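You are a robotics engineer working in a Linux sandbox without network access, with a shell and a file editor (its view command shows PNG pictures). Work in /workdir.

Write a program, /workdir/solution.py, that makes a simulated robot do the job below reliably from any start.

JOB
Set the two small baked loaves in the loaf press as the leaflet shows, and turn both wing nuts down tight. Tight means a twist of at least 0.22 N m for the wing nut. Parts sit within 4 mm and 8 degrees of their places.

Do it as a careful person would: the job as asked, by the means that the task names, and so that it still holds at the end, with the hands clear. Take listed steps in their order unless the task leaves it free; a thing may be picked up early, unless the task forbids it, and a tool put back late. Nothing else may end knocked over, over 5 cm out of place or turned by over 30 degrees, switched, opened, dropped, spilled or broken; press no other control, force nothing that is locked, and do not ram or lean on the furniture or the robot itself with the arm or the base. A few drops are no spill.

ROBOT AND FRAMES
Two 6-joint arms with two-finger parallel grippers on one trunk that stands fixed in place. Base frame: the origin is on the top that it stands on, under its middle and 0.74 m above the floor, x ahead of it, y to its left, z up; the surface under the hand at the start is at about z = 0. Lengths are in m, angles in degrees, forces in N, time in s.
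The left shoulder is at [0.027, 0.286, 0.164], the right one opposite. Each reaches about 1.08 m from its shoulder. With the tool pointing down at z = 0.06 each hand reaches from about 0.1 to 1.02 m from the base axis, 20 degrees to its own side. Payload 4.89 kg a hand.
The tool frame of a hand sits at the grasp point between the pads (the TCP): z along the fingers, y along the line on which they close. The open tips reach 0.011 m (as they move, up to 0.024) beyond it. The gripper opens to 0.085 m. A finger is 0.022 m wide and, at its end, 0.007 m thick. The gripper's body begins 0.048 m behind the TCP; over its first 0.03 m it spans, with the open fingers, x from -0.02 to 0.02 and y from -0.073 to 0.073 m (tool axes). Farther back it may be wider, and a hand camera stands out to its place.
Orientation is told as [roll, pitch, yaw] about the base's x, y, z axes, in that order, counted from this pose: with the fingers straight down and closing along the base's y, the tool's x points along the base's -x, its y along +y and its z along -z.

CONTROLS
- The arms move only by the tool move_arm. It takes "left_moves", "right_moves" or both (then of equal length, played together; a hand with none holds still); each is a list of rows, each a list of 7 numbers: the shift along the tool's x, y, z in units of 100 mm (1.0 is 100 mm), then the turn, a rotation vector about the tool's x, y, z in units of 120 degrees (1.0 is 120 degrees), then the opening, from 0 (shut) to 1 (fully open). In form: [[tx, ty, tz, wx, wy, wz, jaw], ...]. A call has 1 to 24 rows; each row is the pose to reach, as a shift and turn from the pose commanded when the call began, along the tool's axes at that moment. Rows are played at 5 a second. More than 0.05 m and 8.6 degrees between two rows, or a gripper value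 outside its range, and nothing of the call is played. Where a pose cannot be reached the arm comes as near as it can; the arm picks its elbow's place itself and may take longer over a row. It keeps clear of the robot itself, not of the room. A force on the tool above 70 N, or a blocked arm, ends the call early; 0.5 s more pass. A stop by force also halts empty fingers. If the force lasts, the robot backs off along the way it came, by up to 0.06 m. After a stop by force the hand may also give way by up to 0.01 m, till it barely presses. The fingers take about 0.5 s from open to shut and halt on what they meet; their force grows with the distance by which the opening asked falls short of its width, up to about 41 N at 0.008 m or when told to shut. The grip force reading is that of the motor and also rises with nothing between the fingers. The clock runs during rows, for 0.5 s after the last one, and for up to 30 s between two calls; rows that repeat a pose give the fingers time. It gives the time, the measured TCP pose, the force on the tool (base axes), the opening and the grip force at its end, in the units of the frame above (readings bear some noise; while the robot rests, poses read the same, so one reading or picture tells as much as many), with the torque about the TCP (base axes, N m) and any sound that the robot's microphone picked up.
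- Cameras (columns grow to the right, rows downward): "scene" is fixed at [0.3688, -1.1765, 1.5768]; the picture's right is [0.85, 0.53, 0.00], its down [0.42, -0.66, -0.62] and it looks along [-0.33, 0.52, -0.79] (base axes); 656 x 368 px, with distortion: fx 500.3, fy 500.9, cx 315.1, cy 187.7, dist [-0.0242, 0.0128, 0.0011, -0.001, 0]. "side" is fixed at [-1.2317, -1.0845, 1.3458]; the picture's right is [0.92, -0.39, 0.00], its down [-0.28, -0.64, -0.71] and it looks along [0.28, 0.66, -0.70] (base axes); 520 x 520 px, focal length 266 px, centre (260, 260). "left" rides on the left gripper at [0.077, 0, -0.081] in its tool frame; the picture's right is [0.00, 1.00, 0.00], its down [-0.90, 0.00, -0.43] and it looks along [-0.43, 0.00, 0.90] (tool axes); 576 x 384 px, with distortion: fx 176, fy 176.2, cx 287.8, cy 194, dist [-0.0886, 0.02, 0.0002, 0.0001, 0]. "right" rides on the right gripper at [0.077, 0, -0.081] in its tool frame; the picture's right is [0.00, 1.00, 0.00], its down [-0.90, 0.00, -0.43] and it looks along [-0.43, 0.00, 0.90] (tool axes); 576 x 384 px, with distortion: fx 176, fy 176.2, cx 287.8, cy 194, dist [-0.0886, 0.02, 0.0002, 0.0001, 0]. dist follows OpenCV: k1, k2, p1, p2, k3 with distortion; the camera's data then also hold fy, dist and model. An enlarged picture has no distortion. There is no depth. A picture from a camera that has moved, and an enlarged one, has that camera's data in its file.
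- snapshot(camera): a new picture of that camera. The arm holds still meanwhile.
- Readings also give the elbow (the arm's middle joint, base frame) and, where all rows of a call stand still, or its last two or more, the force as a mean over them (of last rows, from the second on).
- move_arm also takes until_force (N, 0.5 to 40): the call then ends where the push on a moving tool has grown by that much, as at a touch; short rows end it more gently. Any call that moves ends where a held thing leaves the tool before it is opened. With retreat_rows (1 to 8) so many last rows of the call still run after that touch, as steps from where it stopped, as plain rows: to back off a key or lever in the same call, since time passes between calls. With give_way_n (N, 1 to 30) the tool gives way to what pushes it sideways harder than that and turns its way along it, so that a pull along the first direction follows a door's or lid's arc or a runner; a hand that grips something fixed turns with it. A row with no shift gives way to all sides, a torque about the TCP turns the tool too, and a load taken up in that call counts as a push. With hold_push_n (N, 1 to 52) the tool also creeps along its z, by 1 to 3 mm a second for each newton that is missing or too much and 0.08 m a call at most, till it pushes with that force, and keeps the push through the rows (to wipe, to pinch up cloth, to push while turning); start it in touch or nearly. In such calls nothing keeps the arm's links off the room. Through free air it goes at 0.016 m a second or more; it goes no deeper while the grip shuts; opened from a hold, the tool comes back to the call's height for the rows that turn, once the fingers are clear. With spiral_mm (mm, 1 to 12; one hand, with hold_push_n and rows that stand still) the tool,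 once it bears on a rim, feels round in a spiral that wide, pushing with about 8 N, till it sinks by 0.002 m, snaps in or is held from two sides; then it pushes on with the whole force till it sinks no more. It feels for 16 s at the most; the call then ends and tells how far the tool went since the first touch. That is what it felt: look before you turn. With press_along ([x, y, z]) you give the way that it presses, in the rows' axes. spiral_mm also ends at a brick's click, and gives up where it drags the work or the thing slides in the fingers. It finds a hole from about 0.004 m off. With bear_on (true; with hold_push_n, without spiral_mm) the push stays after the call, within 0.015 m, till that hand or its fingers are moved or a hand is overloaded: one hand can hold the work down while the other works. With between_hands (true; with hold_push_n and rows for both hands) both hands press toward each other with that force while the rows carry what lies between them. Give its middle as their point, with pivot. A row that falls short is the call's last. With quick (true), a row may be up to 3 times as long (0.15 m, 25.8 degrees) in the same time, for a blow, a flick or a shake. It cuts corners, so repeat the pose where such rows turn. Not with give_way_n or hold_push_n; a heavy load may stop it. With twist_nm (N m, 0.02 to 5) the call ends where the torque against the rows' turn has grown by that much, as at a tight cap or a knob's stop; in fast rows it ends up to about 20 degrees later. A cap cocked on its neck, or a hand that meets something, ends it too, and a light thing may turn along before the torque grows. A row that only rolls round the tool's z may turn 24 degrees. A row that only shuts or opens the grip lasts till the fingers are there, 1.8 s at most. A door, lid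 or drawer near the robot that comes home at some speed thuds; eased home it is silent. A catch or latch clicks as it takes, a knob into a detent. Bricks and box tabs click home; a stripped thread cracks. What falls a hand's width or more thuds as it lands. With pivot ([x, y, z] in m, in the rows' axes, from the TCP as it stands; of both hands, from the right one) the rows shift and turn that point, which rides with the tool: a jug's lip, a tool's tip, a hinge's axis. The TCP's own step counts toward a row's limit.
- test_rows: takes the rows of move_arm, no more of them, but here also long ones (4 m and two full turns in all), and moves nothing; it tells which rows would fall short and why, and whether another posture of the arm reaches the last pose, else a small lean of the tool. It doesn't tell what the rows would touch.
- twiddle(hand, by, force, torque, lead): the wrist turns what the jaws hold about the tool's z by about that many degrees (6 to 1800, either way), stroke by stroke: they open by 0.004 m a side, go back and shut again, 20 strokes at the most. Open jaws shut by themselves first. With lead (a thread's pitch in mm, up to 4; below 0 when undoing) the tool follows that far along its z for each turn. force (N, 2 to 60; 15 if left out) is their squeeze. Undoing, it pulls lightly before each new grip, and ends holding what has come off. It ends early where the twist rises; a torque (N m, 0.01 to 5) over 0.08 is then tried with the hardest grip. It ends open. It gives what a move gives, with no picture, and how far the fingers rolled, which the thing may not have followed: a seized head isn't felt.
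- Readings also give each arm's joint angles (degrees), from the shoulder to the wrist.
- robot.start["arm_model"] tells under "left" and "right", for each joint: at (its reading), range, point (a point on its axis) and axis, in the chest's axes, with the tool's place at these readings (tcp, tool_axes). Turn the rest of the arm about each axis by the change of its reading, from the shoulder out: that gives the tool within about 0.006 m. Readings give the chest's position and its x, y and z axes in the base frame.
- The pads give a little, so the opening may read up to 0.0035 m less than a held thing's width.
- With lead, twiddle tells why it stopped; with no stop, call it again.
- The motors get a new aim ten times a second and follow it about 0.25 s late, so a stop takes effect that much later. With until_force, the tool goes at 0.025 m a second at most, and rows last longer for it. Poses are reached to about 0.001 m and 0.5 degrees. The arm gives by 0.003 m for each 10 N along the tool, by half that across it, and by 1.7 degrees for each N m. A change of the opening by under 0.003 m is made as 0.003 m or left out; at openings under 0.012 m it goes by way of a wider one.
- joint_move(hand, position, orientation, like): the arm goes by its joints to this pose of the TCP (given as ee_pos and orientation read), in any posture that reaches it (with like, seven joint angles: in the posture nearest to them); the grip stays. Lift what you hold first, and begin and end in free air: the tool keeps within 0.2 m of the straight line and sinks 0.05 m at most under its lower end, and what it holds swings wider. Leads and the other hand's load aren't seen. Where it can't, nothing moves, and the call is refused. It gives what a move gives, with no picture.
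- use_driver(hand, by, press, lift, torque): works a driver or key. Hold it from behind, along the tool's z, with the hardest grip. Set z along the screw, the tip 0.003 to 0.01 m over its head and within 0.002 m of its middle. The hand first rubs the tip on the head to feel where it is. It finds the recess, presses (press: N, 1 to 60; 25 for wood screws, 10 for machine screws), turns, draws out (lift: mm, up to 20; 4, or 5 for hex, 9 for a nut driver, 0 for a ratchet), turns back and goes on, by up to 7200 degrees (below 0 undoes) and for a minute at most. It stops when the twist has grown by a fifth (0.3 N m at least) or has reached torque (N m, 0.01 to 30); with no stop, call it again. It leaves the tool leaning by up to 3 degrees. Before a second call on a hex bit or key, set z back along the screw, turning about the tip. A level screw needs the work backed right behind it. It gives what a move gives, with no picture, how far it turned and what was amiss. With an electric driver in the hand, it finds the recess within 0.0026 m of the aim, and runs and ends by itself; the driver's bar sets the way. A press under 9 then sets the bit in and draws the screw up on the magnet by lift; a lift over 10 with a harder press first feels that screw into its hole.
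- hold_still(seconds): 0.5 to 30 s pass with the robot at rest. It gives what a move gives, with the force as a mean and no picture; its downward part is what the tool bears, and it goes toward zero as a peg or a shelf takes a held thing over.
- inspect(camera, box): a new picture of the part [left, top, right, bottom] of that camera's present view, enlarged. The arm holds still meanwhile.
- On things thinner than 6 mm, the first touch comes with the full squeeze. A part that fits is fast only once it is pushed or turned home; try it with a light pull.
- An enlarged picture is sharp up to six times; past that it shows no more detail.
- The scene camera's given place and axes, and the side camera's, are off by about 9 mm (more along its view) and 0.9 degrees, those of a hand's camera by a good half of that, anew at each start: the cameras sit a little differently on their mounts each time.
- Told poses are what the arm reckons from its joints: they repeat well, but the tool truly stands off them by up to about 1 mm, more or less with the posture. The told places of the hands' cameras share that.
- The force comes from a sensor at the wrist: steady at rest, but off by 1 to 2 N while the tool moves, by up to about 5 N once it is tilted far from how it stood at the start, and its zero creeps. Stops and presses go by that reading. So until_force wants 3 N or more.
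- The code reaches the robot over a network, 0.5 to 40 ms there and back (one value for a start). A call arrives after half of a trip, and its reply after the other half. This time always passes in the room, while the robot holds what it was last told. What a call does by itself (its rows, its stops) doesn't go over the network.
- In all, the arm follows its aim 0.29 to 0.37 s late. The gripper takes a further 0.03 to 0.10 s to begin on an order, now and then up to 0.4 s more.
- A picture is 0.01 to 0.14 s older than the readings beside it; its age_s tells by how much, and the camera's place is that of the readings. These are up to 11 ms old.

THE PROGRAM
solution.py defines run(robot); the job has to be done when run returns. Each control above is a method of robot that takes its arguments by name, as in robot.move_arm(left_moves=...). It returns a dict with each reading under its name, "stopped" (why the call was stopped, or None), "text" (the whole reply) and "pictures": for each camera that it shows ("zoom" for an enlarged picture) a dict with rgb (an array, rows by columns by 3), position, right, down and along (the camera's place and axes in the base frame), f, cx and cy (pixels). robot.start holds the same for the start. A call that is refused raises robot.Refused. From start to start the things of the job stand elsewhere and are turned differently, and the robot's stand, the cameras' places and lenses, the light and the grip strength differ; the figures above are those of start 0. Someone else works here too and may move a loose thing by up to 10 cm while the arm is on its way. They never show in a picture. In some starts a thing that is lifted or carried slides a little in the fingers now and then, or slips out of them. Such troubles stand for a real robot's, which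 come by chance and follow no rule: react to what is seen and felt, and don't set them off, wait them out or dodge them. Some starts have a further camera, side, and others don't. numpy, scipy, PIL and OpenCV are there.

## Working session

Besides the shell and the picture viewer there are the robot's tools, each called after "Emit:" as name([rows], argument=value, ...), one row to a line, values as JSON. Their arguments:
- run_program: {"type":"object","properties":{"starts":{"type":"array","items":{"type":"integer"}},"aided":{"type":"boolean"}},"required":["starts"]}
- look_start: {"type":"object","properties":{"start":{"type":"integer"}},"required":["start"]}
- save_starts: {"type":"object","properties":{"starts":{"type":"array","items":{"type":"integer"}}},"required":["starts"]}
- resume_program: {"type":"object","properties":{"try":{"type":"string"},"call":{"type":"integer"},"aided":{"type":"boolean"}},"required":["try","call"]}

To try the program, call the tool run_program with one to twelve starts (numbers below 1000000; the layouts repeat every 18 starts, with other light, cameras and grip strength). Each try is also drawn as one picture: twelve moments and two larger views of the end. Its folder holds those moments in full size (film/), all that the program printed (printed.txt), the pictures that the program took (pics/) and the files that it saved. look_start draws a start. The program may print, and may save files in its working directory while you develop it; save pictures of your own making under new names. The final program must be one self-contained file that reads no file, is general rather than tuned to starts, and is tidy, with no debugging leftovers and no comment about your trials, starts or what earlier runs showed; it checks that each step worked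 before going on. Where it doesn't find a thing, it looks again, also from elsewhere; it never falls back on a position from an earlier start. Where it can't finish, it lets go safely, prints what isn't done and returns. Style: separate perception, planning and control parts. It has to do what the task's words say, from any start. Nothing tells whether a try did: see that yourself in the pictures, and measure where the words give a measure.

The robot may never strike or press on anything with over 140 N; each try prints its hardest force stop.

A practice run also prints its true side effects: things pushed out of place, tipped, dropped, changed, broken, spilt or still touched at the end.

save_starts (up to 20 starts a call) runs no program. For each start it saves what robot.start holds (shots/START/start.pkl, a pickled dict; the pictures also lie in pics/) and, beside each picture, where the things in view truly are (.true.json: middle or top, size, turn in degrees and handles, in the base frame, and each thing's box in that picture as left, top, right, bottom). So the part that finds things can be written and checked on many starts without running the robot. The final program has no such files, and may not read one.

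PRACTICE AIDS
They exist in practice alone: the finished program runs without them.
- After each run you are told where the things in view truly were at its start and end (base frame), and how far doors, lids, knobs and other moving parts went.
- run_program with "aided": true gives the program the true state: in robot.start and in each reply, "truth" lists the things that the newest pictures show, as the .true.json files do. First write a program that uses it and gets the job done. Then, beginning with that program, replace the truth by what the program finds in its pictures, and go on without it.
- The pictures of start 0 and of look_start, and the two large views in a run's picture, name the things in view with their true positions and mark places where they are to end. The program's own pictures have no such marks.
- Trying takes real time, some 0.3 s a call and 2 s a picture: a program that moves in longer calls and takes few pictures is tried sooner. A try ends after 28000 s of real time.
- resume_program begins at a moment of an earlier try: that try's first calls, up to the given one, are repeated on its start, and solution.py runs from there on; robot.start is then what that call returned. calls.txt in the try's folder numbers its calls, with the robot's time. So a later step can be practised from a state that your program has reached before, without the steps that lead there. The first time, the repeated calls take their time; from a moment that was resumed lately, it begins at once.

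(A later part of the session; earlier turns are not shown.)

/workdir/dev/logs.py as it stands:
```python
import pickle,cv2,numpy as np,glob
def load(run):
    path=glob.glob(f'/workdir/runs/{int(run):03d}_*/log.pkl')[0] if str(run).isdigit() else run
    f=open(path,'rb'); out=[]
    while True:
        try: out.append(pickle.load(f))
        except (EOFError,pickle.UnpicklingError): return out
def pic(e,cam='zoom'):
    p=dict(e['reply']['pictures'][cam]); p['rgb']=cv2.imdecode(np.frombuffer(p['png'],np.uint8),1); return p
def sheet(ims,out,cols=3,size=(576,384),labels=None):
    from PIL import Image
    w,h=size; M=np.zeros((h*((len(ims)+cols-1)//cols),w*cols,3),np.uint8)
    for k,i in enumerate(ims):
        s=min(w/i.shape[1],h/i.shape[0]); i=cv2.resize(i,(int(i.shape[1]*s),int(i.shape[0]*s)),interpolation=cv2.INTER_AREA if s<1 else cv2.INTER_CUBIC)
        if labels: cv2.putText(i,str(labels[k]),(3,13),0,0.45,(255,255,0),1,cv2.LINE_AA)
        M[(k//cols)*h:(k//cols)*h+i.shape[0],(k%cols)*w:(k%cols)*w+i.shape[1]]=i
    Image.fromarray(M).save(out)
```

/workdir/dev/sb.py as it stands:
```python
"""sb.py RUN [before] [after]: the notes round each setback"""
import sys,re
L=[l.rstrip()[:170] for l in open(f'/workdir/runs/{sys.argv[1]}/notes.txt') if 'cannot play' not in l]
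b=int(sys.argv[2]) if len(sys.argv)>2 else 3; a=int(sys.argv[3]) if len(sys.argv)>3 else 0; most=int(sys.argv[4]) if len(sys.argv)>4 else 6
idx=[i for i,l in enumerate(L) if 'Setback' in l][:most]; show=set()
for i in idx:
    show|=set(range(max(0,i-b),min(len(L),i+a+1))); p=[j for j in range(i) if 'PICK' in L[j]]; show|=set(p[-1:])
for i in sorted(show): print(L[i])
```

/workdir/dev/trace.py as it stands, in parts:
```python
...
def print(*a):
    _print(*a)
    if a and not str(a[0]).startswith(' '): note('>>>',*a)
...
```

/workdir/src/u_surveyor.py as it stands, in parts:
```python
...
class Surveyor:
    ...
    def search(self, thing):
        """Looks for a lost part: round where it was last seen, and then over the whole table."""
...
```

```bash
cd /workdir && python3 dev/sb.py 017_start62 7 2 6 | cut -c1-190; echo ------; python3 dev/sb.py 017_start66 7 2 6 | cut -c1-190
```

```text
   77 #80 SURVEYED [] [array([-3.2,  0.3,  2.9]), array([-0.1,  0.7, -2.2])]
   77 #81 PICK base right [187.7 -57.3  78.2] cost 0.0+0.2+0.1 tilt 6/0 STAGE
  112 #85   fit refit base 0.62 seen0.64 d [ 0.4  0.2  0.3  0.2  0.1 -0.2] err[ 1.2 -0.3  1.5] yaw0.3 tilt5.5/5
  116 #87   feel False left [-0.1  0.1 -0. ] dF [ 0.1 -0.3  0. ]
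  117 #89   fit refit base 0.66 seen0.45 d [-0.1  0.   0.3  0.1 -0.  -0. ] err[ 1.1 -0.3  1.8] yaw0.3 tilt5.5/5
  117 #89   fit refit base 0.64 seen0.55 d [ 0.  -0.  -0.1 -0.1  0.1  0. ] err[ 1.2 -0.2  1.7] yaw0.3 tilt5.4/5
  123 #94   held gap 65.9 N 40.6 F [  0.5  -0.8 -14.4]
  126 #97 >>> Setback: a base is not between the fingers.
  129 #100 SEARCH base [250.5 -55.7 104.6]
  138 #116   found [245.  -55.7  81.1] err[1.  0.3 1.1] yaw-0.1 tilt0.2/0
  146 #120 PICK mould left [483.2 228.   38.3] cost 0.0+0.0+0.2 tilt 0/0
  188 #158   feel True left [ 0.2  0.5 11.7] dF [1.9 0.2 0.7]
  191 #160   feel True left [0.4 0.5 8.1] dF [-0.1 -0.2  0.6]
  193 #162   feel True left [ 1.1  0.6 10.2] dF [-0.5 -0.3  1.6]
  196 #164   feel True left [ 0.9  0.4 10.3] dF [0.8 0.1 1.2]
  198 #166   feel True left [0.8 0.6 9.1] dF [0.6 0.  0.3]
  201 #168   feel True left [-0.2 -0.1  8.5] dF [1.8 2.3 1.5]
  203 #170   feel True left [-0.1  0.2  9.9] dF [0.9 1.9 2.6]
  203 #170 >>> Setback: a mould does not go into its place.
  205 #172 UNLOAD
  209 #180   fit measure_base base 0.84 seen0.29 d [ 0.5  0.  -0.2  0.   0.  -0.2] err[-0.1 -0.1  0.7] yaw-0.1 tilt0.1/0
  212 #184   fit _measure_hold mould 0.62 seen0.93 d [-0.  -0.8 -0.7 -1.1  0.1 -0.3] err[0.3 1.  0.3] yaw-0.4 tilt1.4/2
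  212 #184   in hand d [-0.8 -0.   0.7  0.1 -1.1  0.3]
  212 #184   fit measure_host base 0.70 seen0.22 d [ 0.2 -0.1  0.2 -0.1  0.   0. ] err[ 0.1 -0.2  0.8] yaw-0.0 tilt0.1/0
  215 #186   feel True left [-0.1 -0.4  6. ] dF [-0.2  0.4  1.8]
  218 #188   feel True left [0.2 0.5 2.2] dF [-0.3 -0.8  1.4]
  221 #192   fit finds_seated mould 0.69 seen0.92 d [ 0.2  2.2  0.4  0.3 -0.3  0.2] err[0.  0.9 0.6] yaw0.1 tilt0.3/0
  221 #192   likeness 0.79
  221 #192 >>> Setback: no hand can take a mould where it lies.
  225 #195 >>> Setback: no hand can take a mould where it lies.
  228 #198 REFRESH
  255 #235   lost []
  354 #303   likeness 0.83
  354 #304 PICK loaf right [ 249.9 -368.4   31.4] cost 0.5+0.1+0.3 tilt 15/15
  360 #308   fit refit loaf 0.78 seen1.00 d [ 0.5  0.2  0.1 -0.   0.   0.4] err[ 0.4 -0.2 -0.5] yaw0.1 tilt0.1/0
  364 #310   feel False left [ 0.4 -0.3  0.2] dF [1.  0.  0.9]
  365 #312   fit refit loaf 0.76 seen1.00 d [-0.2  0.1  0.2 -0.  -0.   0.1] err[ 0.3 -0.1 -0.3] yaw0.2 tilt0.1/0
  365 #312   fit refit loaf 0.78 seen1.00 d [ 0.  -0.2  0.2 -0.1  0.   0. ] err[ 0.3 -0.3 -0.1] yaw0.2 tilt0.0/0
  373 #318   held gap 40.3 N 2.7 F [ 0.5 -0.1 -2.3]
  375 #321 >>> Setback: a loaf is not between the fingers.
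  379 #324 SEARCH loaf [ 250.9 -368.3  111.8]
  387 #340   found [ 250.8 -368.8   30.8] err[ 0.8 -0.8 -1.2] yaw0.1 tilt0.3/0
  387 #341 PICK loaf right [ 250.8 -368.8   30.8] cost 0.8+0.2+0.3 tilt 15/15
  393 #345   fit refit loaf 0.67 seen1.00 d [-0.9 -0.8 -0.2  0.  -0.  -0.4] err[-0.1 -1.5 -1.3] yaw-0.3 tilt0.3/0
  398 #347   feel False left [ 0.1 -0.3  0.4] dF [-0.4 -0.7 -0.3]
  399 #349   fit refit loaf 0.72 seen1.00 d [-0.5 -1.2  0.  -0.1  0.  -0.2] err[-0.6 -2.7 -1.3] yaw-0.4 tilt0.3/0
  399 #349   fit refit loaf 0.67 seen1.00 d [ 0.3  0.6 -0.1 -0.1  0.1  0.1] err[-0.3 -2.1 -1.4] yaw-0.3 tilt0.2/0
  406 #355 >>> Setback: a loaf is not between the fingers.
  410 #358 SEARCH loaf [ 249.8 -369.9   30.1]
  423 #375   found [ 250.1 -368.1   34.4] err[ 0.1 -0.1  2.4] yaw0.3 tilt89.6/0
------
   74 #80 SURVEYED [] [array([-1.9,  2.5, -3. ]), array([-1.8, -2.3,  4.1])]
   74 #81 PICK base right [192.1 -24.1  78.4] cost 0.0+0.2+0.2 tilt 8/0 STAGE
  109 #85   fit refit base 0.54 seen0.64 d [-0.7  0.5  0.6 -0.1 -0.2  0.1] err[-0.8  0.5  0.9] yaw-0.2 tilt8.5/8
  114 #87   feel False left [ 0.3  0.  -0.4] dF [-0.2  0.2  0. ]
  114 #89   fit refit base 0.55 seen0.47 d [ 0.1  0.7  0.4  0.2  0.1 -0. ] err[-0.6  1.   1.3] yaw-0.2 tilt8.4/8
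  114 #89   fit refit base 0.53 seen0.56 d [-0.  -0.3 -0.1 -0.4  0.   0. ] err[-0.6  1.1  1.3] yaw-0.2 tilt8.4/8
  120 #94 >>> Setback: a base is not between the fingers.
  124 #97 SEARCH base [191.  -23.2  95.5]
  132 #113   found [193.2 -23.9  78.1] err[0.2 0.1 0.1] yaw-0.2 tilt8.4/9
  167 #140   fit refit base 0.52 seen0.61 d [ 0.1 -0.2  0.7 -0.1 -0.1  0.1] err[-0.9  0.4  0.7] yaw-0.1 tilt0.1/0
  174 #144 PICK mould left [495.8 353.8  38.9] cost 0.0+0.0+0.2 tilt 1/0
  180 #148   fit refit mould 0.58 seen1.00 d [-0.4 -0.4  0.  -0.1  0.   0.4] err[ 1.4  0.4 -0.1] yaw0.2 tilt0.5/0
  184 #150   feel False left [ 0.6 -0.3  0.1] dF [ 0.2 -0.1 -0.3]
  185 #152   fit refit mould 0.61 seen1.00 d [ 0.3  0.2 -0.1 -0.2  0.2 -0.2] err[ 1.8  0.7 -0.2] yaw-0.0 tilt0.2/0
  185 #152   fit refit mould 0.61 seen1.00 d [-0.1 -0.1 -0.  -0.3  0.2  0.1] err[ 1.8  0.7 -0.2] yaw0.1 tilt0.3/0
  190 #157   held gap 58.0 N 22.5 F [ 0.  -0.2 -1.1]
  193 #160 >>> Setback: a mould is not between the fingers.
  195 #162 SEARCH mould [495.6 353.4 199.9]
  206 #178   found [362.7 272.7  38.7] err[ 0.7  0.7 -0.3] yaw-0.5 tilt0.3/0
  233 #203   fit measure_host base 0.82 seen0.11 d [ 0.1  0.  -0.   0.  -0.  -0. ] err[ 0.  -0.8  0.8] yaw-0.1 tilt0.2/0
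  235 #205   feel True left [0.6 0.3 6.6] dF [0.3 1.5 0.8]
  238 #207   feel True left [-0.4 -0.2  2.9] dF [-0.2  0.   0.2]
  242 #211   fit finds_seated mould 0.71 seen0.94 d [-0.2  0.6  0.9  0.2 -0.2 -0.1] err[ 0.9 -0.3  1.2] yaw-0.2 tilt0.5/0
  242 #211   likeness 0.72
  242 #212 PICK mould left [363.3 272.6  38.9] cost 0.0+0.0+0.2 tilt 0/0
  248 #216   fit refit mould 0.02 seen1.00 d [-0.3  0.1  0.  -0.  -0.   6.4] err[-112.1  -87.3   -0.1] yaw73.1 tilt0.3/0
  248 #216 >>> Setback: a mould is not where it was.
  251 #219 SEARCH mould [363.3 272.6  38.9]
  259 #235   found [479.  364.3  38.6] err[ 4.   4.3 -0.4] yaw0.3 tilt0.2/0
  295 #267   likeness 0.89
  302 #271 PICK loaf right [ 291.6 -282.8   33.2] cost 0.0+0.0+0.1 tilt 0/0
  308 #275   fit refit loaf 0.57 seen1.00 d [-0.6  1.3 -0.2  0.   0.   0. ] err[-0.   0.5  1.1] yaw0.0 tilt0.3/0
  312 #277   feel False left [ 0.5 -0.6  0.4] dF [-0.2  0.2  0.2]
  313 #279   fit refit loaf 0.53 seen1.00 d [ 0.6 -0.5 -0.2  0.1 -0.   0.2] err[0.6 0.  0.9] yaw0.2 tilt0.4/0
  313 #279   fit refit loaf 0.56 seen1.00 d [-0.4  0.3 -0.3  0.1  0.  -0.2] err[0.2 0.3 0.6] yaw0.1 tilt0.4/0
  322 #286   held gap 39.6 N 5.1 F [ 0.1 -0.1 -1.6]
  326 #289 >>> Setback: a loaf is not between the fingers.
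  328 #291 SEARCH loaf [ 294.9 -221.9  197.9]
  338 #307   found [ 294.9 -242.    31.3] err[-0.1 -0.  -0.7] yaw0.2 tilt0.1/0
  338 #308 PICK loaf right [ 294.9 -242.    31.3] cost 0.0+0.0+0.1 tilt 0/0
  343 #312   fit refit loaf 0.73 seen1.00 d [ 0.8  0.5 -0.   0.   0.   0.2] err[ 0.7  0.5 -0.8] yaw0.4 tilt0.1/0
  348 #314   feel False left [-0.2 -0.2 -0.1] dF [ 0.5  0.1 -0.4]
  348 #316   fit refit loaf 0.70 seen1.00 d [-0.2  0.1  0.   0.   0.1  0.2] err[ 0.5  0.6 -0.7] yaw0.6 tilt0.1/0
  348 #316   fit refit loaf 0.71 seen1.00 d [ 0.1 -0.1 -0.   0.   0.1 -0.1] err[ 0.6  0.5 -0.7] yaw0.5 tilt0.2/0
  355 #322 >>> Setback: a loaf is not between the fingers.
  358 #325 SEARCH loaf [ 295.7 -241.6   47.4]
  369 #341   found [ 293.8 -242.    34.4] err[-1.2 -1.   2.4] yaw-0.2 tilt89.9/0
  369 #342 PICK loaf right [ 416.3 -206.6   30.9] cost 0.0+0.0+0.1 tilt 0/0
  374 #346   fit refit loaf 0.74 seen1.00 d [ 0.1  0.1  0.  -0.   0.  -0.3] err[ 0.5  0.4 -1.1] yaw0.2 tilt0.2/0
  378 #348   feel False left [ 0.1  0.7 -0.1] dF [-0.1 -0.2 -0.3]
  379 #350   fit refit loaf 0.71 seen1.00 d [ 0.6  0.4  0.2 -0.   0.   0.2] err[ 1.1  0.8 -0.9] yaw0.4 tilt0.2/0
  379 #350   fit refit loaf 0.69 seen1.00 d [-0.3 -0.2  0.1  0.   0.1 -0.1] err[ 0.8  0.6 -0.8] yaw0.3 tilt0.3/0
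  386 #356 >>> Setback: a loaf is not between the fingers.
  390 #359 REFRESH
  416 #396   lost []
```

```bash
cd /workdir && cat /tmp/l1.py; python3 /tmp/l1.py runs/017_start62 312 356 right | cut -c1-220 | grep -v inspect; echo; python3 /tmp/l1.py runs/017_start66 279 356 right | cut -c1-220 | grep -v inspect
```

```text
import sys,pickle,numpy as np
np.set_printoptions(precision=4,suppress=True,linewidth=200)
f=open(sys.argv[1]+'/log.pkl','rb'); L=[]
while True:
    try: L.append(pickle.load(f))
    except EOFError: break
a,b=int(sys.argv[2]),int(sys.argv[3]); h=sys.argv[4] if len(sys.argv)>4 else 'left'
for e in L[a:b]:
    r=e['reply']; kw=dict(e['kw']); rows=kw.pop(h+'_moves',None); kw.pop('left_moves',None); kw.pop('right_moves',None)
    print(e['n'],e['name'],kw,'rows',None if rows is None else (len(rows),np.array(rows[-1])),'t',r.get('t'),r.get(h+'_ee_pos'),r.get(h+'_orientation'),r.get(h+'_contact_force'),r.get(h+'_finger_gap'),(r.get('stopped') or '')[:150])
312 move_arm {} rows (2, array([-0.0032,  0.0028,  0.0122,  0.0003,  0.0012, -0.0013,  0.7176])) t 366.5 [0.2524, -0.3654, 0.0584] [-0.1, 14.8, 66.4] [-0.2, 0.2, 1.4] 0.0608 
313 move_arm {} rows (1, array([0.    , 0.    , 0.    , 0.    , 0.    , 0.    , 0.5953])) t 367.9 [0.2524, -0.3654, 0.0584] [-0.1, 14.8, 66.4] [0.1, -0.3, 1.1] 0.0508 
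314 move_arm {} rows (1, array([0.    , 0.    , 0.    , 0.    , 0.    , 0.    , 0.5588])) t 369.4 [0.2523, -0.3653, 0.0584] [-0.1, 14.8, 66.4] [-0.2, -0.4, 1.4] 0.0479 
315 move_arm {} rows (1, array([0.    , 0.    , 0.    , 0.    , 0.    , 0.    , 0.5224])) t 370.7 [0.2524, -0.3652, 0.0583] [0.0, 14.8, 66.4] [0.2, -0.5, 0.6] 0.0454 stopped in row 1 (right hand): the held thing left the
316 move_arm {} rows (1, array([0.    , 0.    , 0.    , 0.    , 0.    , 0.    , 0.4859])) t 371.7 [0.2526, -0.3651, 0.0588] [0.0, 14.8, 66.4] [-0.1, -1.2, 2.9] 0.0403 
317 move_arm {} rows (3, array([ 0.0511,  0.    , -0.1934,  0.    ,  0.    ,  0.    ,  0.4859])) t 373.0 [0.2521, -0.3651, 0.0784] [-0.1, 14.8, 66.4] [0.5, -0.1, -2.3] 0.0403 
318 test_rows {} rows (19, array([-3.0289,  1.5155, -1.6024,  0.0483, -0.0014, -0.1731,  0.4859])) t None None None None None 
319 move_arm {} rows (20, array([-3.0289,  1.5155, -1.6024,  0.0483, -0.0014, -0.1731,  0.4859])) t 374.4 [0.2521, -0.3651, 0.1382] [-0.2, 14.7, 66.4] [-0.4, -0.8, 0.0] 0.0425 stopped in row 4 (right hand): the held thin
320 hold_still {'seconds': 0.5} rows None t 375.4 [0.2521, -0.3651, 0.138] [-0.3, 14.7, 66.4] [-0.4, -1.0, 0.1] 0.0425 
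321 move_arm {} rows (1, array([0.    , 0.    , 0.    , 0.    , 0.    , 0.    , 0.6412])) t 376.5 [0.2521, -0.3651, 0.138] [-0.3, 14.7, 66.4] [-0.1, -0.8, 0.5] 0.0544 
322 move_arm {} rows (3, array([ 0.1142, -0.0018, -0.4353,  0.    ,  0.    ,  0.    ,  0.6412])) t 377.7 [0.2516, -0.3649, 0.1834] [-0.3, 14.7, 66.4] [0.8, -0.9, -0.1] 0.0544 
323 hold_still {'seconds': 0.5} rows None t 378.8 [0.2517, -0.3649, 0.1833] [-0.3, 14.7, 66.4] [0.3, -0.8, 0.0] 0.0544 
324 test_rows {} rows (8, array([-1.5277,  0.5596, -1.0868,  0.0399, -0.0391, -0.1921,  0.6412])) t None None None None None 
325 test_rows {} rows (8, array([-1.5277,  0.5596, -1.0868,  0.0399, -0.0391, -0.1921,  0.6412])) t None None None None None 
326 move_arm {} rows (8, array([-1.5277,  0.5596, -1.0868,  0.0399, -0.0391, -0.1921,  0.6412])) t 381.1 [0.2707, -0.181, 0.2496] [0.0, 10.1, 90.0] [0.4, -0.8, 0.8] 0.0544 
327 hold_still {'seconds': 0.5} rows None t 382.1 [0.2707, -0.1812, 0.2495] [0.0, 10.0, 89.9] [0.6, -1.0, 0.6] 0.0544 
332 test_rows {} rows (13, array([ 1.2176, -0.2328, -0.0646,  0.0132, -0.1439,  0.7533,  0.6412])) t None None None None None 
333 test_rows {} rows (13, array([ 1.2176, -0.2328, -0.0646,  0.0132, -0.1439,  0.7533,  0.6412])) t None None None None None 
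334 move_arm {} rows (14, array([ 1.2176, -0.2328, -0.0646,  0.0132, -0.1439,  0.7533,  0.6412])) t 385.9 [0.2937, -0.3005, 0.277] [0.2, -12.1, 0.1] [0.6, -0.8, 0.1] 0.0544 
335 hold_still {'seconds': 0.5} rows None t 386.9 [0.2937, -0.3005, 0.2769] [0.1, -12.0, 0.1] [0.2, -0.8, 0.2] 0.0544 
340 test_rows {} rows (24, array([ 0.7994,  2.9482,  1.5343, -0.1706, -0.0237, -0.7126,  0.6412])) t None None None None None 
341 test_rows {} rows (16, array([ 0.7218, -0.65  ,  1.3781,  0.2179, -0.0183,  0.9159,  0.7176])) t None None None None None 
342 move_arm {} rows (17, array([ 0.7218, -0.65  ,  1.3781,  0.2179, -0.0183,  0.9159,  0.7176])) t 392.3 [0.2513, -0.366, 0.1274] [0.2, -14.7, -112.9] [0.5, -1.0, 0.4] 0.0612 
343 hold_still {'seconds': 0.5} rows None t 393.3 [0.2514, -0.3659, 0.1274] [0.2, -14.7, -112.8] [0.6, -1.0, 0.3] 0.0612 
345 move_arm {} rows (2, array([ 0.0182, -0.0045,  0.1016,  0.0008, -0.0007,  0.0035,  0.7176])) t 394.4 [0.2509, -0.3667, 0.1172] [0.2, -14.7, -113.3] [0.1, -0.7, 1.2] 0.0612 
346 move_arm {'until_force': 6} rows (13, array([0.1505, 0.    , 0.5653, 0.    , 0.    , 0.    , 0.7176])) t 397.7 [0.2513, -0.3666, 0.0588] [0.2, -14.7, -113.3] [-0.3, -1.4, 0.9] 0.0612 
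347 hold_still {'seconds': 0.5} rows None t 398.7 [0.2512, -0.3666, 0.0588] [0.2, -14.7, -113.3] [-0.6, -1.5, 1.1] 0.0612 
349 move_arm {} rows (2, array([ 0.0004, -0.0006,  0.0177,  0.0002, -0.0018,  0.0003,  0.7176])) t 399.9 [0.2512, -0.3669, 0.0566] [0.2, -15.2, -113.3] [0.2, -0.7, 0.4] 0.0612 
350 move_arm {} rows (1, array([0.    , 0.    , 0.    , 0.    , 0.    , 0.    , 0.5953])) t 400.9 [0.2512, -0.3668, 0.0566] [0.2, -15.2, -113.3] [0.1, -0.5, 1.0] 0.0504 
351 move_arm {} rows (1, array([0.    , 0.    , 0.    , 0.    , 0.    , 0.    , 0.5588])) t 402.4 [0.2512, -0.3668, 0.0566] [0.2, -15.2, -113.3] [-0.2, -0.5, 0.8] 0.0472 
352 move_arm {} rows (1, array([0.    , 0.    , 0.    , 0.    , 0.    , 0.    , 0.5224])) t 403.9 [0.2512, -0.3668, 0.0568] [0.2, -15.2, -113.3] [-0.3, -0.5, 2.0] 0.0446 
353 move_arm {} rows (1, array([0.    , 0.    , 0.    , 0.    , 0.    , 0.    , 0.4859])) t 405.2 [0.2513, -0.3667, 0.0566] [0.1, -15.2, -113.3] [0.5, -0.9, 0.2] 0.0421 stopped in row 1 (right hand): the held thing left 
354 move_arm {} rows (1, array([0.    , 0.    , 0.    , 0.    , 0.    , 0.    , 0.4494])) t 406.4 [0.2513, -0.3665, 0.0563] [0.0, -15.3, -113.3] [-0.4, -1.1, 0.8] 0.0392 stopped in row 1 (right hand): the held thing left
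355 move_arm {} rows (1, array([0.    , 0.    , 0.    , 0.    , 0.    , 0.    , 0.6024])) t 407.5 [0.2513, -0.3665, 0.0562] [0.0, -15.3, -113.3] [-0.4, -1.3, 0.9] 0.0511 

279 move_arm {} rows (2, array([-0.0006,  0.0005,  0.0215, -0.0002,  0.0013,  0.0001,  0.7176])) t 314.5 [0.2914, -0.2822, 0.0595] [0.4, 0.0, -66.8] [-0.4, -0.4, 0.7] 0.0607 
280 move_arm {} rows (1, array([ 0.    ,  0.    ,  0.    , -0.    , -0.    , -0.    ,  0.5953])) t 315.5 [0.2914, -0.2822, 0.0594] [0.4, 0.0, -67.3] [-0.4, 0.1, 0.6] 0.0508 
281 move_arm {} rows (1, array([ 0.    ,  0.    ,  0.    , -0.    , -0.    , -0.    ,  0.5588])) t 316.3 [0.2914, -0.2822, 0.0595] [0.4, 0.0, -67.3] [-0.8, -0.2, 1.2] 0.0481 
282 move_arm {} rows (1, array([ 0.    ,  0.    ,  0.    , -0.    , -0.    , -0.    ,  0.5224])) t 317.3 [0.2915, -0.2822, 0.0598] [0.4, 0.0, -67.3] [-0.9, -0.3, 3.3] 0.0444 
283 move_arm {} rows (1, array([ 0.    ,  0.    ,  0.    , -0.    , -0.    , -0.    ,  0.4859])) t 319.0 [0.2916, -0.2822, 0.0593] [0.3, 0.0, -67.3] [-0.6, -0.3, 2.6] 0.0423 
284 move_arm {} rows (1, array([ 0.    ,  0.    ,  0.    , -0.    , -0.    , -0.    ,  0.4494])) t 320.6 [0.2918, -0.2822, 0.0594] [0.3, 0.1, -67.3] [-0.6, -0.2, 1.1] 0.04 
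285 move_arm {} rows (3, array([ 0.0005,  0.0013, -0.2   , -0.    , -0.    , -0.    ,  0.4494])) t 321.8 [0.2909, -0.282, 0.0794] [0.3, 0.1, -67.3] [0.1, -0.1, -1.6] 0.0396 
286 test_rows {} rows (24, array([ 2.0476,  0.4305, -0.7664,  0.0023, -0.0015, -1.3067,  0.4494])) t None None None None None 
287 move_arm {} rows (16, array([ 0.8167,  0.3664, -1.4625,  0.0008, -0.0007, -0.6207,  0.4494])) t 325.0 [0.2946, -0.2216, 0.2247] [-0.2, -0.4, -14.9] [-0.4, -0.6, 0.3] 0.0373 stopped in row 14 (right hand): the held th
288 hold_still {'seconds': 0.5} rows None t 326.0 [0.2947, -0.2218, 0.2246] [-0.1, -0.4, -15.0] [-0.5, -0.4, 0.2] 0.0373 
289 move_arm {} rows (1, array([0.  , 0.  , 0.  , 0.  , 0.  , 0.  , 0.58])) t 327.1 [0.2947, -0.2218, 0.2246] [-0.1, -0.4, -15.0] [-0.4, -0.7, 0.4] 0.0492 
290 hold_still {'seconds': 0.5} rows None t 328.1 [0.2947, -0.2218, 0.2246] [-0.1, -0.4, -15.0] [-0.3, -0.5, 0.4] 0.0492 
291 test_rows {} rows (15, array([ 0.317 ,  1.1322, -0.3177,  0.0725,  0.0599, -0.8726,  0.58  ])) t None None None None None 
292 test_rows {} rows (15, array([ 0.317 ,  1.1322, -0.3177,  0.0725,  0.0599, -0.8726,  0.58  ])) t None None None None None 
293 move_arm {} rows (16, array([ 0.317 ,  1.1322, -0.3177,  0.0725,  0.0599, -0.8726,  0.58  ])) t 331.9 [0.2925, -0.1042, 0.2564] [-0.1, 10.3, 89.8] [-0.1, -0.9, 0.7] 0.0492 
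294 hold_still {'seconds': 0.5} rows None t 333.0 [0.2925, -0.1042, 0.2564] [-0.1, 10.2, 89.8] [-0.3, -0.8, 0.6] 0.0492 
299 test_rows {} rows (13, array([ 1.1885, -0.2302, -0.0604,  0.0124, -0.1442,  0.7531,  0.58  ])) t None None None None None 
300 test_rows {} rows (13, array([ 1.1885, -0.2302, -0.0604,  0.0124, -0.1442,  0.7531,  0.58  ])) t None None None None None 
301 move_arm {} rows (14, array([ 1.1885, -0.2302, -0.0604,  0.0124, -0.1442,  0.7531,  0.58  ])) t 336.7 [0.316, -0.2192, 0.2831] [0.2, -11.9, -0.1] [0.1, -0.2, 0.1] 0.0492 
302 hold_still {'seconds': 0.5} rows None t 337.7 [0.316, -0.2192, 0.283] [0.2, -11.9, 0.0] [0.3, -0.6, 0.1] 0.0492 
307 test_rows {} rows (20, array([ 1.0013,  1.427 ,  1.5711, -0.0753,  0.0751, -0.7461,  0.58  ])) t None None None None None 
308 test_rows {} rows (7, array([ 0.5262, -0.2242,  1.4725,  0.0285,  0.0974,  0.2641,  0.7176])) t None None None None None 
309 move_arm {} rows (7, array([ 0.5262, -0.2242,  1.4725,  0.0285,  0.0974,  0.2641,  0.7176])) t 342.2 [0.2947, -0.2426, 0.1275] [-0.2, -0.2, -31.6] [-0.5, 0.1, 0.7] 0.0612 
310 hold_still {'seconds': 0.5} rows None t 343.2 [0.2948, -0.2426, 0.1277] [-0.2, -0.3, -31.6] [-0.2, 0.1, 0.8] 0.0612 
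312 move_arm {} rows (2, array([-0.0042,  0.011 ,  0.0992, -0.0004,  0.0014, -0.0011,  0.7176])) t 344.3 [0.2958, -0.2418, 0.118] [-0.1, 0.3, -31.6] [-0.7, 0.1, 1.0] 0.0612 
313 move_arm {'until_force': 6} rows (13, array([-0.0008,  0.0001,  0.585 , -0.    ,  0.    , -0.    ,  0.7176])) t 347.5 [0.2956, -0.2417, 0.0593] [-0.1, 0.3, -31.6] [-0.2, 0.2, 0.6] 0.0612 
314 hold_still {'seconds': 0.5} rows None t 348.5 [0.2956, -0.2417, 0.0593] [-0.1, 0.2, -31.6] [-0.6, 0.0, 0.8] 0.0612 
316 move_arm {} rows (2, array([ 0.0001,  0.0011,  0.0142,  0.    ,  0.0008, -0.0005,  0.7176])) t 349.6 [0.2961, -0.2418, 0.0584] [-0.1, 0.2, -31.6] [-0.6, 0.0, 0.8] 0.0612 
317 move_arm {} rows (1, array([ 0.    ,  0.    ,  0.    , -0.    , -0.    , -0.    ,  0.5953])) t 350.7 [0.2961, -0.2418, 0.0584] [-0.1, 0.2, -31.6] [-0.6, 0.0, 0.8] 0.0513 
318 move_arm {} rows (1, array([ 0.    ,  0.    ,  0.    , -0.    , -0.    , -0.    ,  0.5588])) t 352.1 [0.2961, -0.2418, 0.0584] [-0.1, 0.2, -31.6] [-0.8, -0.2, 1.0] 0.0481 
319 move_arm {} rows (1, array([ 0.    ,  0.    ,  0.    , -0.    , -0.    , -0.    ,  0.5224])) t 352.9 [0.2961, -0.2418, 0.0586] [-0.1, 0.3, -31.6] [-0.6, 0.0, 1.8] 0.0449 
320 move_arm {} rows (1, array([ 0.    ,  0.    ,  0.    , -0.    , -0.    , -0.    ,  0.4859])) t 354.4 [0.2961, -0.2417, 0.0579] [-0.2, 0.3, -31.6] [-2.0, -0.1, 3.1] 0.0423 stopped in row 1 (right hand): the held thing
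321 move_arm {} rows (3, array([ 0.001 , -0.0007, -0.2   ,  0.    ,  0.    ,  0.    ,  0.4859])) t 355.2 [0.2958, -0.2416, 0.0741] [-0.1, 0.3, -31.6] [-0.5, -0.2, 0.1] 0.0421 stopped in row 3 (right hand): the held thing
322 move_arm {} rows (1, array([0.    , 0.    , 0.    , 0.    , 0.    , 0.    , 0.6365])) t 356.3 [0.2956, -0.2417, 0.0741] [-0.1, 0.3, -31.6] [-0.6, -0.2, -0.4] 0.0541 
323 move_arm {} rows (3, array([ 0.0024, -0.0008, -0.45  ,  0.    ,  0.    ,  0.    ,  0.6365])) t 357.5 [0.2954, -0.2418, 0.1191] [-0.1, 0.3, -31.6] [-0.4, 0.0, -0.1] 0.0541 
324 hold_still {'seconds': 0.5} rows None t 358.5 [0.2955, -0.2417, 0.1191] [-0.1, 0.3, -31.6] [-0.5, 0.0, 0.2] 0.0541 
325 test_rows {} rows (17, array([ 0.6405,  0.9926, -1.3666,  0.0905,  0.047 , -1.01  ,  0.6365])) t None None None None None 
326 test_rows {} rows (17, array([ 0.6405,  0.9926, -1.3666,  0.0905,  0.047 , -1.01  ,  0.6365])) t None None None None None 
327 move_arm {} rows (18, array([ 0.6405,  0.9926, -1.3666,  0.0905,  0.047 , -1.01  ,  0.6365])) t 362.8 [0.2943, -0.1237, 0.2555] [0.0, 10.2, 89.9] [0.0, -0.5, 0.5] 0.0541 
328 hold_still {'seconds': 0.5} rows None t 363.8 [0.2942, -0.1238, 0.2555] [0.0, 10.2, 89.8] [-0.3, -0.4, 0.1] 0.0541 
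333 test_rows {} rows (13, array([ 1.1894, -0.2266, -0.0641,  0.0126, -0.1444,  0.753 ,  0.6365])) t None None None None None 
334 test_rows {} rows (13, array([ 1.1894, -0.2266, -0.0641,  0.0126, -0.1444,  0.753 ,  0.6365])) t None None None None None 
335 move_arm {} rows (14, array([ 1.1894, -0.2266, -0.0641,  0.0126, -0.1444,  0.753 ,  0.6365])) t 367.5 [0.3166, -0.2399, 0.2831] [0.2, -12.1, 0.0] [-0.4, -0.1, 0.1] 0.0541 
336 hold_still {'seconds': 0.5} rows None t 368.6 [0.3166, -0.2398, 0.2832] [0.1, -12.1, 0.1] [-0.2, -0.2, -0.1] 0.0541 
341 test_rows {} rows (20, array([ 1.0095,  1.629 ,  1.5683, -0.0761,  0.0754, -0.7458,  0.6365])) t None None None None None 
342 test_rows {} rows (7, array([-0.6519,  0.3254,  1.7288, -0.0029,  0.1003, -0.0121,  0.7176])) t None None None None None 
343 move_arm {} rows (7, array([-0.6519,  0.3254,  1.7288, -0.0029,  0.1003, -0.0121,  0.7176])) t 372.6 [0.4164, -0.2071, 0.1274] [0.2, 0.1, 1.4] [-0.5, 0.1, 0.9] 0.0607 
344 hold_still {'seconds': 0.5} rows None t 373.6 [0.4163, -0.2071, 0.1273] [0.2, 0.1, 1.4] [-0.6, 0.0, 1.0] 0.0607 
346 move_arm {} rows (2, array([-0.0017,  0.0009,  0.0988, -0.0001, -0.    ,  0.0024,  0.7176])) t 374.7 [0.4162, -0.2069, 0.1174] [0.2, 0.1, 1.4] [-0.6, 0.2, 0.9] 0.0607 
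347 move_arm {'until_force': 6} rows (13, array([-0.0003,  0.    ,  0.585 , -0.    ,  0.    ,  0.    ,  0.7176])) t 377.9 [0.4166, -0.206, 0.059] [0.2, 0.1, 1.4] [-0.7, 0.0, 0.6] 0.0607 
348 hold_still {'seconds': 0.5} rows None t 378.9 [0.4166, -0.206, 0.0591] [0.2, 0.1, 1.4] [-0.5, 0.1, 0.4] 0.0607 
350 move_arm {} rows (2, array([-0.0037, -0.0012,  0.0122, -0.0002,  0.0007, -0.0003,  0.7176])) t 380.0 [0.4172, -0.2066, 0.058] [0.2, 0.1, 1.4] [-0.3, 0.2, 0.9] 0.0607 
351 move_arm {} rows (1, array([ 0.    ,  0.    ,  0.    , -0.    , -0.    , -0.    ,  0.5953])) t 380.8 [0.4172, -0.2066, 0.058] [0.2, 0.1, 1.4] [-0.5, -0.1, 1.0] 0.0508 
352 move_arm {} rows (1, array([ 0.    ,  0.    ,  0.    , -0.    , -0.    , -0.    ,  0.5588])) t 382.2 [0.4173, -0.2067, 0.058] [0.2, 0.1, 1.4] [-0.3, -0.5, 0.9] 0.0481 
353 move_arm {} rows (1, array([ 0.    ,  0.    ,  0.    , -0.    , -0.    , -0.    ,  0.5224])) t 383.6 [0.4172, -0.2066, 0.0576] [0.2, 0.1, 1.4] [-0.2, -0.4, 0.6] 0.046 stopped in row 1 (right hand): the held thing lef
354 move_arm {} rows (1, array([0.    , 0.    , 0.    , 0.    , 0.    , 0.    , 0.4859])) t 385.0 [0.417, -0.2068, 0.0572] [0.1, 0.2, 1.4] [-0.4, 0.3, 0.3] 0.0421 stopped in row 1 (right hand): the held thing left the to
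355 move_arm {} rows (1, array([0.    , 0.    , 0.    , 0.    , 0.    , 0.    , 0.4494])) t 386.4 [0.4169, -0.2068, 0.057] [0.1, 0.4, 1.4] [-0.4, 0.1, 0.3] 0.0405 
```

```bash
cd /workdir && cat > dev/loaf.py <<'E'
import sys,pickle,glob,re,numpy as np
def load(d):
    f=open(d+'/log.pkl','rb'); L=[]
    while True:
        try: L.append(pickle.load(f))
        except EOFError: break
    return L
for d in sorted(glob.glob('runs/'+sys.argv[1]+'*')):
    try: N=open(d+'/notes.txt').read().splitlines()
    except: continue
    L=load(d)
    for i,l in enumerate(N):
        if 'PICK loaf' in l:
            n=int(re.search(r'#(\d+)',l).group(1)); h='left' if ' left ' in l else 'right'
            out=[];started=False
            for e in L[n:n+60]:
                if e['name']!='move_arm' or h+'_moves' not in e['kw']: continue
                o=e['kw'][h+'_moves'][-1][6]*85; r=e['reply']
                if o<52 and not started: started=True; 
                if started:
                    if o>52: break
                    out.append(f"{o:.0f}:{r[h+'_finger_gap']*1e3:.1f}/{r[h+'_grip_force']:.1f}"+('!' if r['stopped'] and 'left the' in r['stopped'] else ''))
            print(d[-7:],l[l.index('tilt'):][:10],' '.join(out[:12]))
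E
python3 dev/loaf.py 017; python3 dev/loaf.py 015
```

```text
start54 tilt 0/0  51:51.2/0.1 48:48.0/0.0 44:42.9/2.4 41:40.8/3.9 41:40.8/4.0 41:40.8/3.5 41:40.8/3.8 41:40.8/4.3 41:40.8/3.2
start54 tilt 0/1  51:50.9/0.2 48:48.0/0.6 44:42.9/2.6 41:41.3/3.6! 41:41.3/3.3 41:41.3/3.7 41:41.3/2.9 41:41.3/3.5 41:41.3/3.6
start55 tilt 3/0  51:50.4/0.0 48:47.6/0.2 44:44.8/1.9! 41:40.9/3.3 41:40.9/3.8 41:40.9/3.5 41:40.9/3.9 41:40.9/3.5 41:40.9/3.4
start55 tilt 0/1  51:51.2/0.1 48:47.9/0.0 44:43.7/2.2 41:41.7/3.5 41:41.2/3.4 41:41.2/3.3 41:41.2/3.1 41:41.2/3.2 41:41.2/2.9 41:41.2/3.2
start56 tilt 11/0  51:51.2/0.1 48:48.0/0.3 44:44.8/1.8 41:42.2/2.7 38:39.7/6.1 38:39.0/5.9 38:39.0/6.1 38:39.0/5.7 38:39.0/5.9 38:39.0/6.2 38:39.0/6.0
start56 tilt 0/0  51:51.2/0.1 48:47.7/0.8 44:44.8/1.3 41:41.9/3.5 41:41.6/2.7 41:41.6/2.8 41:41.6/2.6 41:41.6/3.1 41:41.6/2.6
start57 tilt 0/1  51:51.3/0.0 48:48.1/0.0 44:45.1/2.8 41:42.4/3.3 41:42.1/2.7 41:42.1/2.3 41:42.1/2.2 41:42.1/2.8 41:42.1/2.4
start57 tilt 5/15  51:51.3/0.0 48:48.1/0.0 44:44.8/1.7 41:42.1/3.0 41:42.1/2.2 41:42.1/3.1 41:42.1/2.6 41:42.1/2.2 41:42.1/2.9
start60 tilt 0/0  51:51.2/0.1 48:48.0/0.1 44:43.2/1.9 41:41.6/3.8 41:41.3/2.8 41:41.3/3.2 41:41.3/3.4 41:41.3/2.9 41:41.3/3.5
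start60 tilt 0/0  51:50.6/0.1 48:47.7/0.3 44:45.1/0.0! 41:40.3/3.8 41:40.3/3.8 41:40.3/3.4 41:40.3/2.6 41:40.3/3.6 41:40.3/3.5
start62 tilt 0/0  51:51.1/0.0 48:47.9/0.0 44:43.9/2.2 41:41.0/4.4 41:40.7/3.6 41:40.7/3.9 41:40.7/3.5 41:40.7/3.1 41:40.7/3.9 41:40.7/3.3
start62 tilt 15/15 51:50.8/0.1 48:47.9/0.4 44:45.4/0.0! 41:40.3/3.7 41:40.3/2.7 41:42.5/0.1!
start62 tilt 15/15 51:50.4/0.1 48:47.2/0.0 44:44.6/1.1 41:42.1/0.3! 38:39.2/0.2! 51:51.1/0.1 51:51.1/0.0 51:51.1/0.0 51:51.1/0.0 51:51.1/0.0
start63 tilt 2/0  51:51.1/0.0 48:47.3/0.4 44:44.8/1.7 41:41.6/3.1 41:41.6/2.9 41:41.6/2.7 41:41.6/2.4 41:41.6/3.2 41:41.6/3.0
start63 tilt 0/0  51:51.1/0.1 48:47.9/0.0 44:44.8/1.5 41:41.6/3.2 41:41.6/3.1 41:41.6/3.0 41:41.6/2.9 41:41.6/2.9 41:41.6/3.4
start64 tilt 0/1  51:51.1/0.1 48:47.9/0.2 44:44.8/1.6 41:42.3/2.7 38:40.3/4.4 38:40.3/4.2 38:40.3/4.2 38:40.3/4.1 38:40.3/3.9 38:40.3/4.3
start64 tilt 1/0  51:51.1/0.0 48:48.3/0.1 44:45.1/1.4 41:42.3/2.8 38:39.9/6.1 38:39.5/4.8 38:39.5/5.5 38:39.5/5.3 38:39.5/4.8 38:39.5/5.5
start65 tilt 0/0  51:50.4/0.0 48:47.6/0.6 44:44.0/1.4 41:42.0/1.2! 38:38.4/4.6 38:38.4/5.1 38:38.4/4.2 38:38.4/4.3 38:38.4/3.8 38:38.4/4.6
start65 tilt 0/0  51:51.2/0.0 48:47.6/0.9 44:44.0/1.6 41:42.0/2.7 38:40.0/5.1 38:40.0/5.0 38:39.6/4.1 38:39.6/5.0 38:40.0/4.0 38:40.0/4.3
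start65 tilt 0/0  51:51.2/0.0 48:47.6/0.9 44:44.0/1.6 41:42.0/2.7 38:40.0/5.1 38:40.0/5.0 38:39.6/4.1 38:39.6/5.0 38:40.0/4.0 38:40.0/4.3
start66 tilt 0/0  51:50.8/0.2 48:48.1/0.3 44:44.4/2.8 41:42.3/2.7 38:40.0/5.7 38:39.6/5.1 38:37.3/0.0! 49:49.2/0.0 49:49.2/0.0 49:49.2/0.1
start66 tilt 0/0  51:51.3/0.1 48:48.1/0.2 44:44.9/1.2 41:42.3/5.0! 41:42.1/0.1!
start66 tilt 0/0  51:50.8/0.1 48:48.1/0.4 44:46.0/0.1! 41:42.1/1.7! 38:40.5/0.1
start67 tilt 0/1  51:51.2/0.0 48:48.0/0.5 44:44.8/0.7 41:42.0/2.4 38:40.0/5.7 38:39.6/5.2 38:39.6/5.6 38:39.6/5.4 38:39.6/5.2 38:39.6/5.7 38:39.6/4.9
start67 tilt 0/0  51:50.4/0.0 48:47.6/0.4 44:44.4/2.0 41:42.0/2.8 38:40.5/5.8 38:40.0/4.7 38:40.0/4.9 38:40.0/4.6 38:40.0/4.7 38:40.0/4.9 38:40.0/4.4
start68 tilt 0/0  51:51.2/0.1 48:48.0/0.0 44:44.8/1.8 41:41.6/3.1 41:41.6/2.7 41:41.6/2.9 41:41.6/3.3 41:41.6/3.3 41:41.6/2.3
start36 tilt 0/1  40:41.3/0.1!
start36 tilt 0/1  40:40.0/2.2 40:39.7/1.4! 52:51.5/0.1 52:51.5/0.1 52:51.5/0.1 52:51.5/0.0
start36 tilt 0/1  40:40.0/0.8!
start36 tilt 0/1  40:39.0/1.8 40:39.0/0.8 40:39.0/1.1 40:39.0/1.6 40:39.0/1.2 40:39.0/1.2
start36 tilt 0/1  40:40.0/1.8 40:39.7/1.2! 52:51.5/0.2 52:51.5/0.1 52:51.5/0.2 52:51.5/0.1
start36 tilt 0/1  40:39.7/1.1! 52:51.5/0.0 52:51.5/0.1 52:51.5/0.1 52:51.5/0.0 52:51.5/0.1 52:51.5/0.1 52:51.5/0.0
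start36 tilt 0/1  40:39.7/1.2 40:39.7/1.2! 52:51.5/0.1 52:51.5/0.0 52:51.5/0.1 52:51.5/0.0
start36 tilt 0/1  40:40.0/1.1 40:40.0/1.1!
start36 tilt 0/1  40:38.7/1.1 40:38.7/0.4 40:38.7/0.6 40:38.7/0.8 40:38.7/1.3 40:38.7/1.1
start38 tilt 11/1  40:40.8/5.2 40:40.5/4.0 40:40.5/4.3 40:40.5/4.1 40:40.5/4.3 40:40.5/3.8 40:40.5/4.6
start38 tilt 2/0  40:40.5/4.4 40:40.5/4.0 40:40.5/3.9 40:40.5/4.4 40:40.5/4.2 40:40.5/4.2
start39 tilt 0/0  40:40.8/4.9 40:40.8/4.0 40:40.8/4.0 40:40.8/4.5 40:40.8/4.6 40:40.8/3.9
start39 tilt 5/15  40:41.3/4.6 40:40.8/4.2 40:40.8/2.8 40:40.8/3.7 40:40.8/3.3 40:40.8/3.3
start40 tilt 5/1  40:40.9/4.3 40:40.9/3.8 40:39.1/0.0! 40:39.1/0.1 40:39.1/0.0 40:39.1/0.1 40:39.1/0.1 40:39.1/0.1
start40 tilt 0/1  40:40.9/4.2 40:40.9/3.7 40:40.9/3.5 40:40.9/3.9 40:40.9/3.9 40:40.9/3.7
start40 tilt 0/1  40:40.9/4.2 40:40.9/3.7 40:40.9/3.5 40:40.9/3.9 40:40.9/3.9 40:40.9/3.7
start42 tilt 0/0  40:41.3/4.4 40:41.3/3.1 40:41.3/3.3 40:41.3/3.6 40:41.3/3.3 40:41.3/4.0
start42 tilt 0/1  40:40.8/4.2 40:40.8/3.7 40:40.8/3.4 40:40.8/3.5 40:40.8/4.1 40:40.8/4.0
start43 tilt 1/1  40:41.2/3.5 40:41.2/3.4 40:41.2/3.0 40:41.2/3.7 40:41.2/3.5 40:41.2/3.3
start43 tilt 30/30 40:37.7/15.1 40:40.9/3.0!
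start43 tilt 30/30 40:40.9/2.4 40:40.9/1.7 40:40.9/1.8 40:40.9/2.1 40:40.9/2.1 40:40.9/1.8 40:40.9/2.1
```

```bash
cd /workdir && cat dev/pics.py | head -40; python3 dev/pics.py 017_start66 270-352 -n; ls runs/017_start66 runs/017_start66/film
```

```text
"""pics.py RUNDIR n1 n2 ...: sheet of the zoom pictures at these calls (or range a-b), with last fits drawn"""
import sys; sys.path.insert(0,'/workdir/dev')
from logs import *
exec(open('/workdir/solution.py').read().split('class Recorder')[0])
import pickle
run=sys.argv[1]; L=load(f'/workdir/runs/{run}/log.pkl'); want=[]
draw='-n' not in sys.argv
for a in sys.argv[2:]:
    if a=='-n': continue
    want+=list(range(int(a.split('-')[0]),int(a.split('-')[-1])+1))
F=[]; f=open(f'/workdir/runs/{run}/fits.pkl','rb')
while True:
    try: F.append(pickle.load(f))
    except Exception: break
KN={k.name:k for k in KINDS}; ims=[];lab=[]
for n in want:
    if n<len(L) and 'zoom' in L[n]['reply'].get('pictures',{}):
        im=pic(L[n])['rgb'].copy(); im=cv2.resize(im,None,fx=1,fy=1); best={}
        for q in F:
            if q['n']==n and (q['kind'] not in best or q['score']>best[q['kind']]['score']+0.06): best[q['kind']]=q
        for q in best.values() if draw else ():
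            v=View(im,q['f'],q['centre'],np.eye(4),q['cam']); P,_=KN[q['kind']].shape.outline(transform(inverse(q['pose']),v.eye))
            for p in v.project(transform(q['pose'],P))[0]: cv2.circle(im,(int(p[0]*8),int(p[1]*8)),6,(255,0,255),-1,cv2.LINE_AA,3)
        ims.append(im); lab.append(f"{n} "+' '.join(f"{q['kind']} {q['score']:.2f}" for q in best.values()))
sheet(ims,'/tmp/s.png',cols=3 if len(ims)>4 else 2,size=(528,352) if len(ims)>4 else (720,480),labels=lab)
runs/017_start66:
calls.txt
film
film.png
fits.pkl
log.pkl
notes.txt
pics
printed.txt
solution.py

runs/017_start66/film:
00_0s.png
01_28s.png
02_52s.png
03_104s.png
04_131s.png
05_166s.png
06_200s.png
07_249s.png
08_312s.png
09_389s.png
10_486s.png
11_629s.png
```

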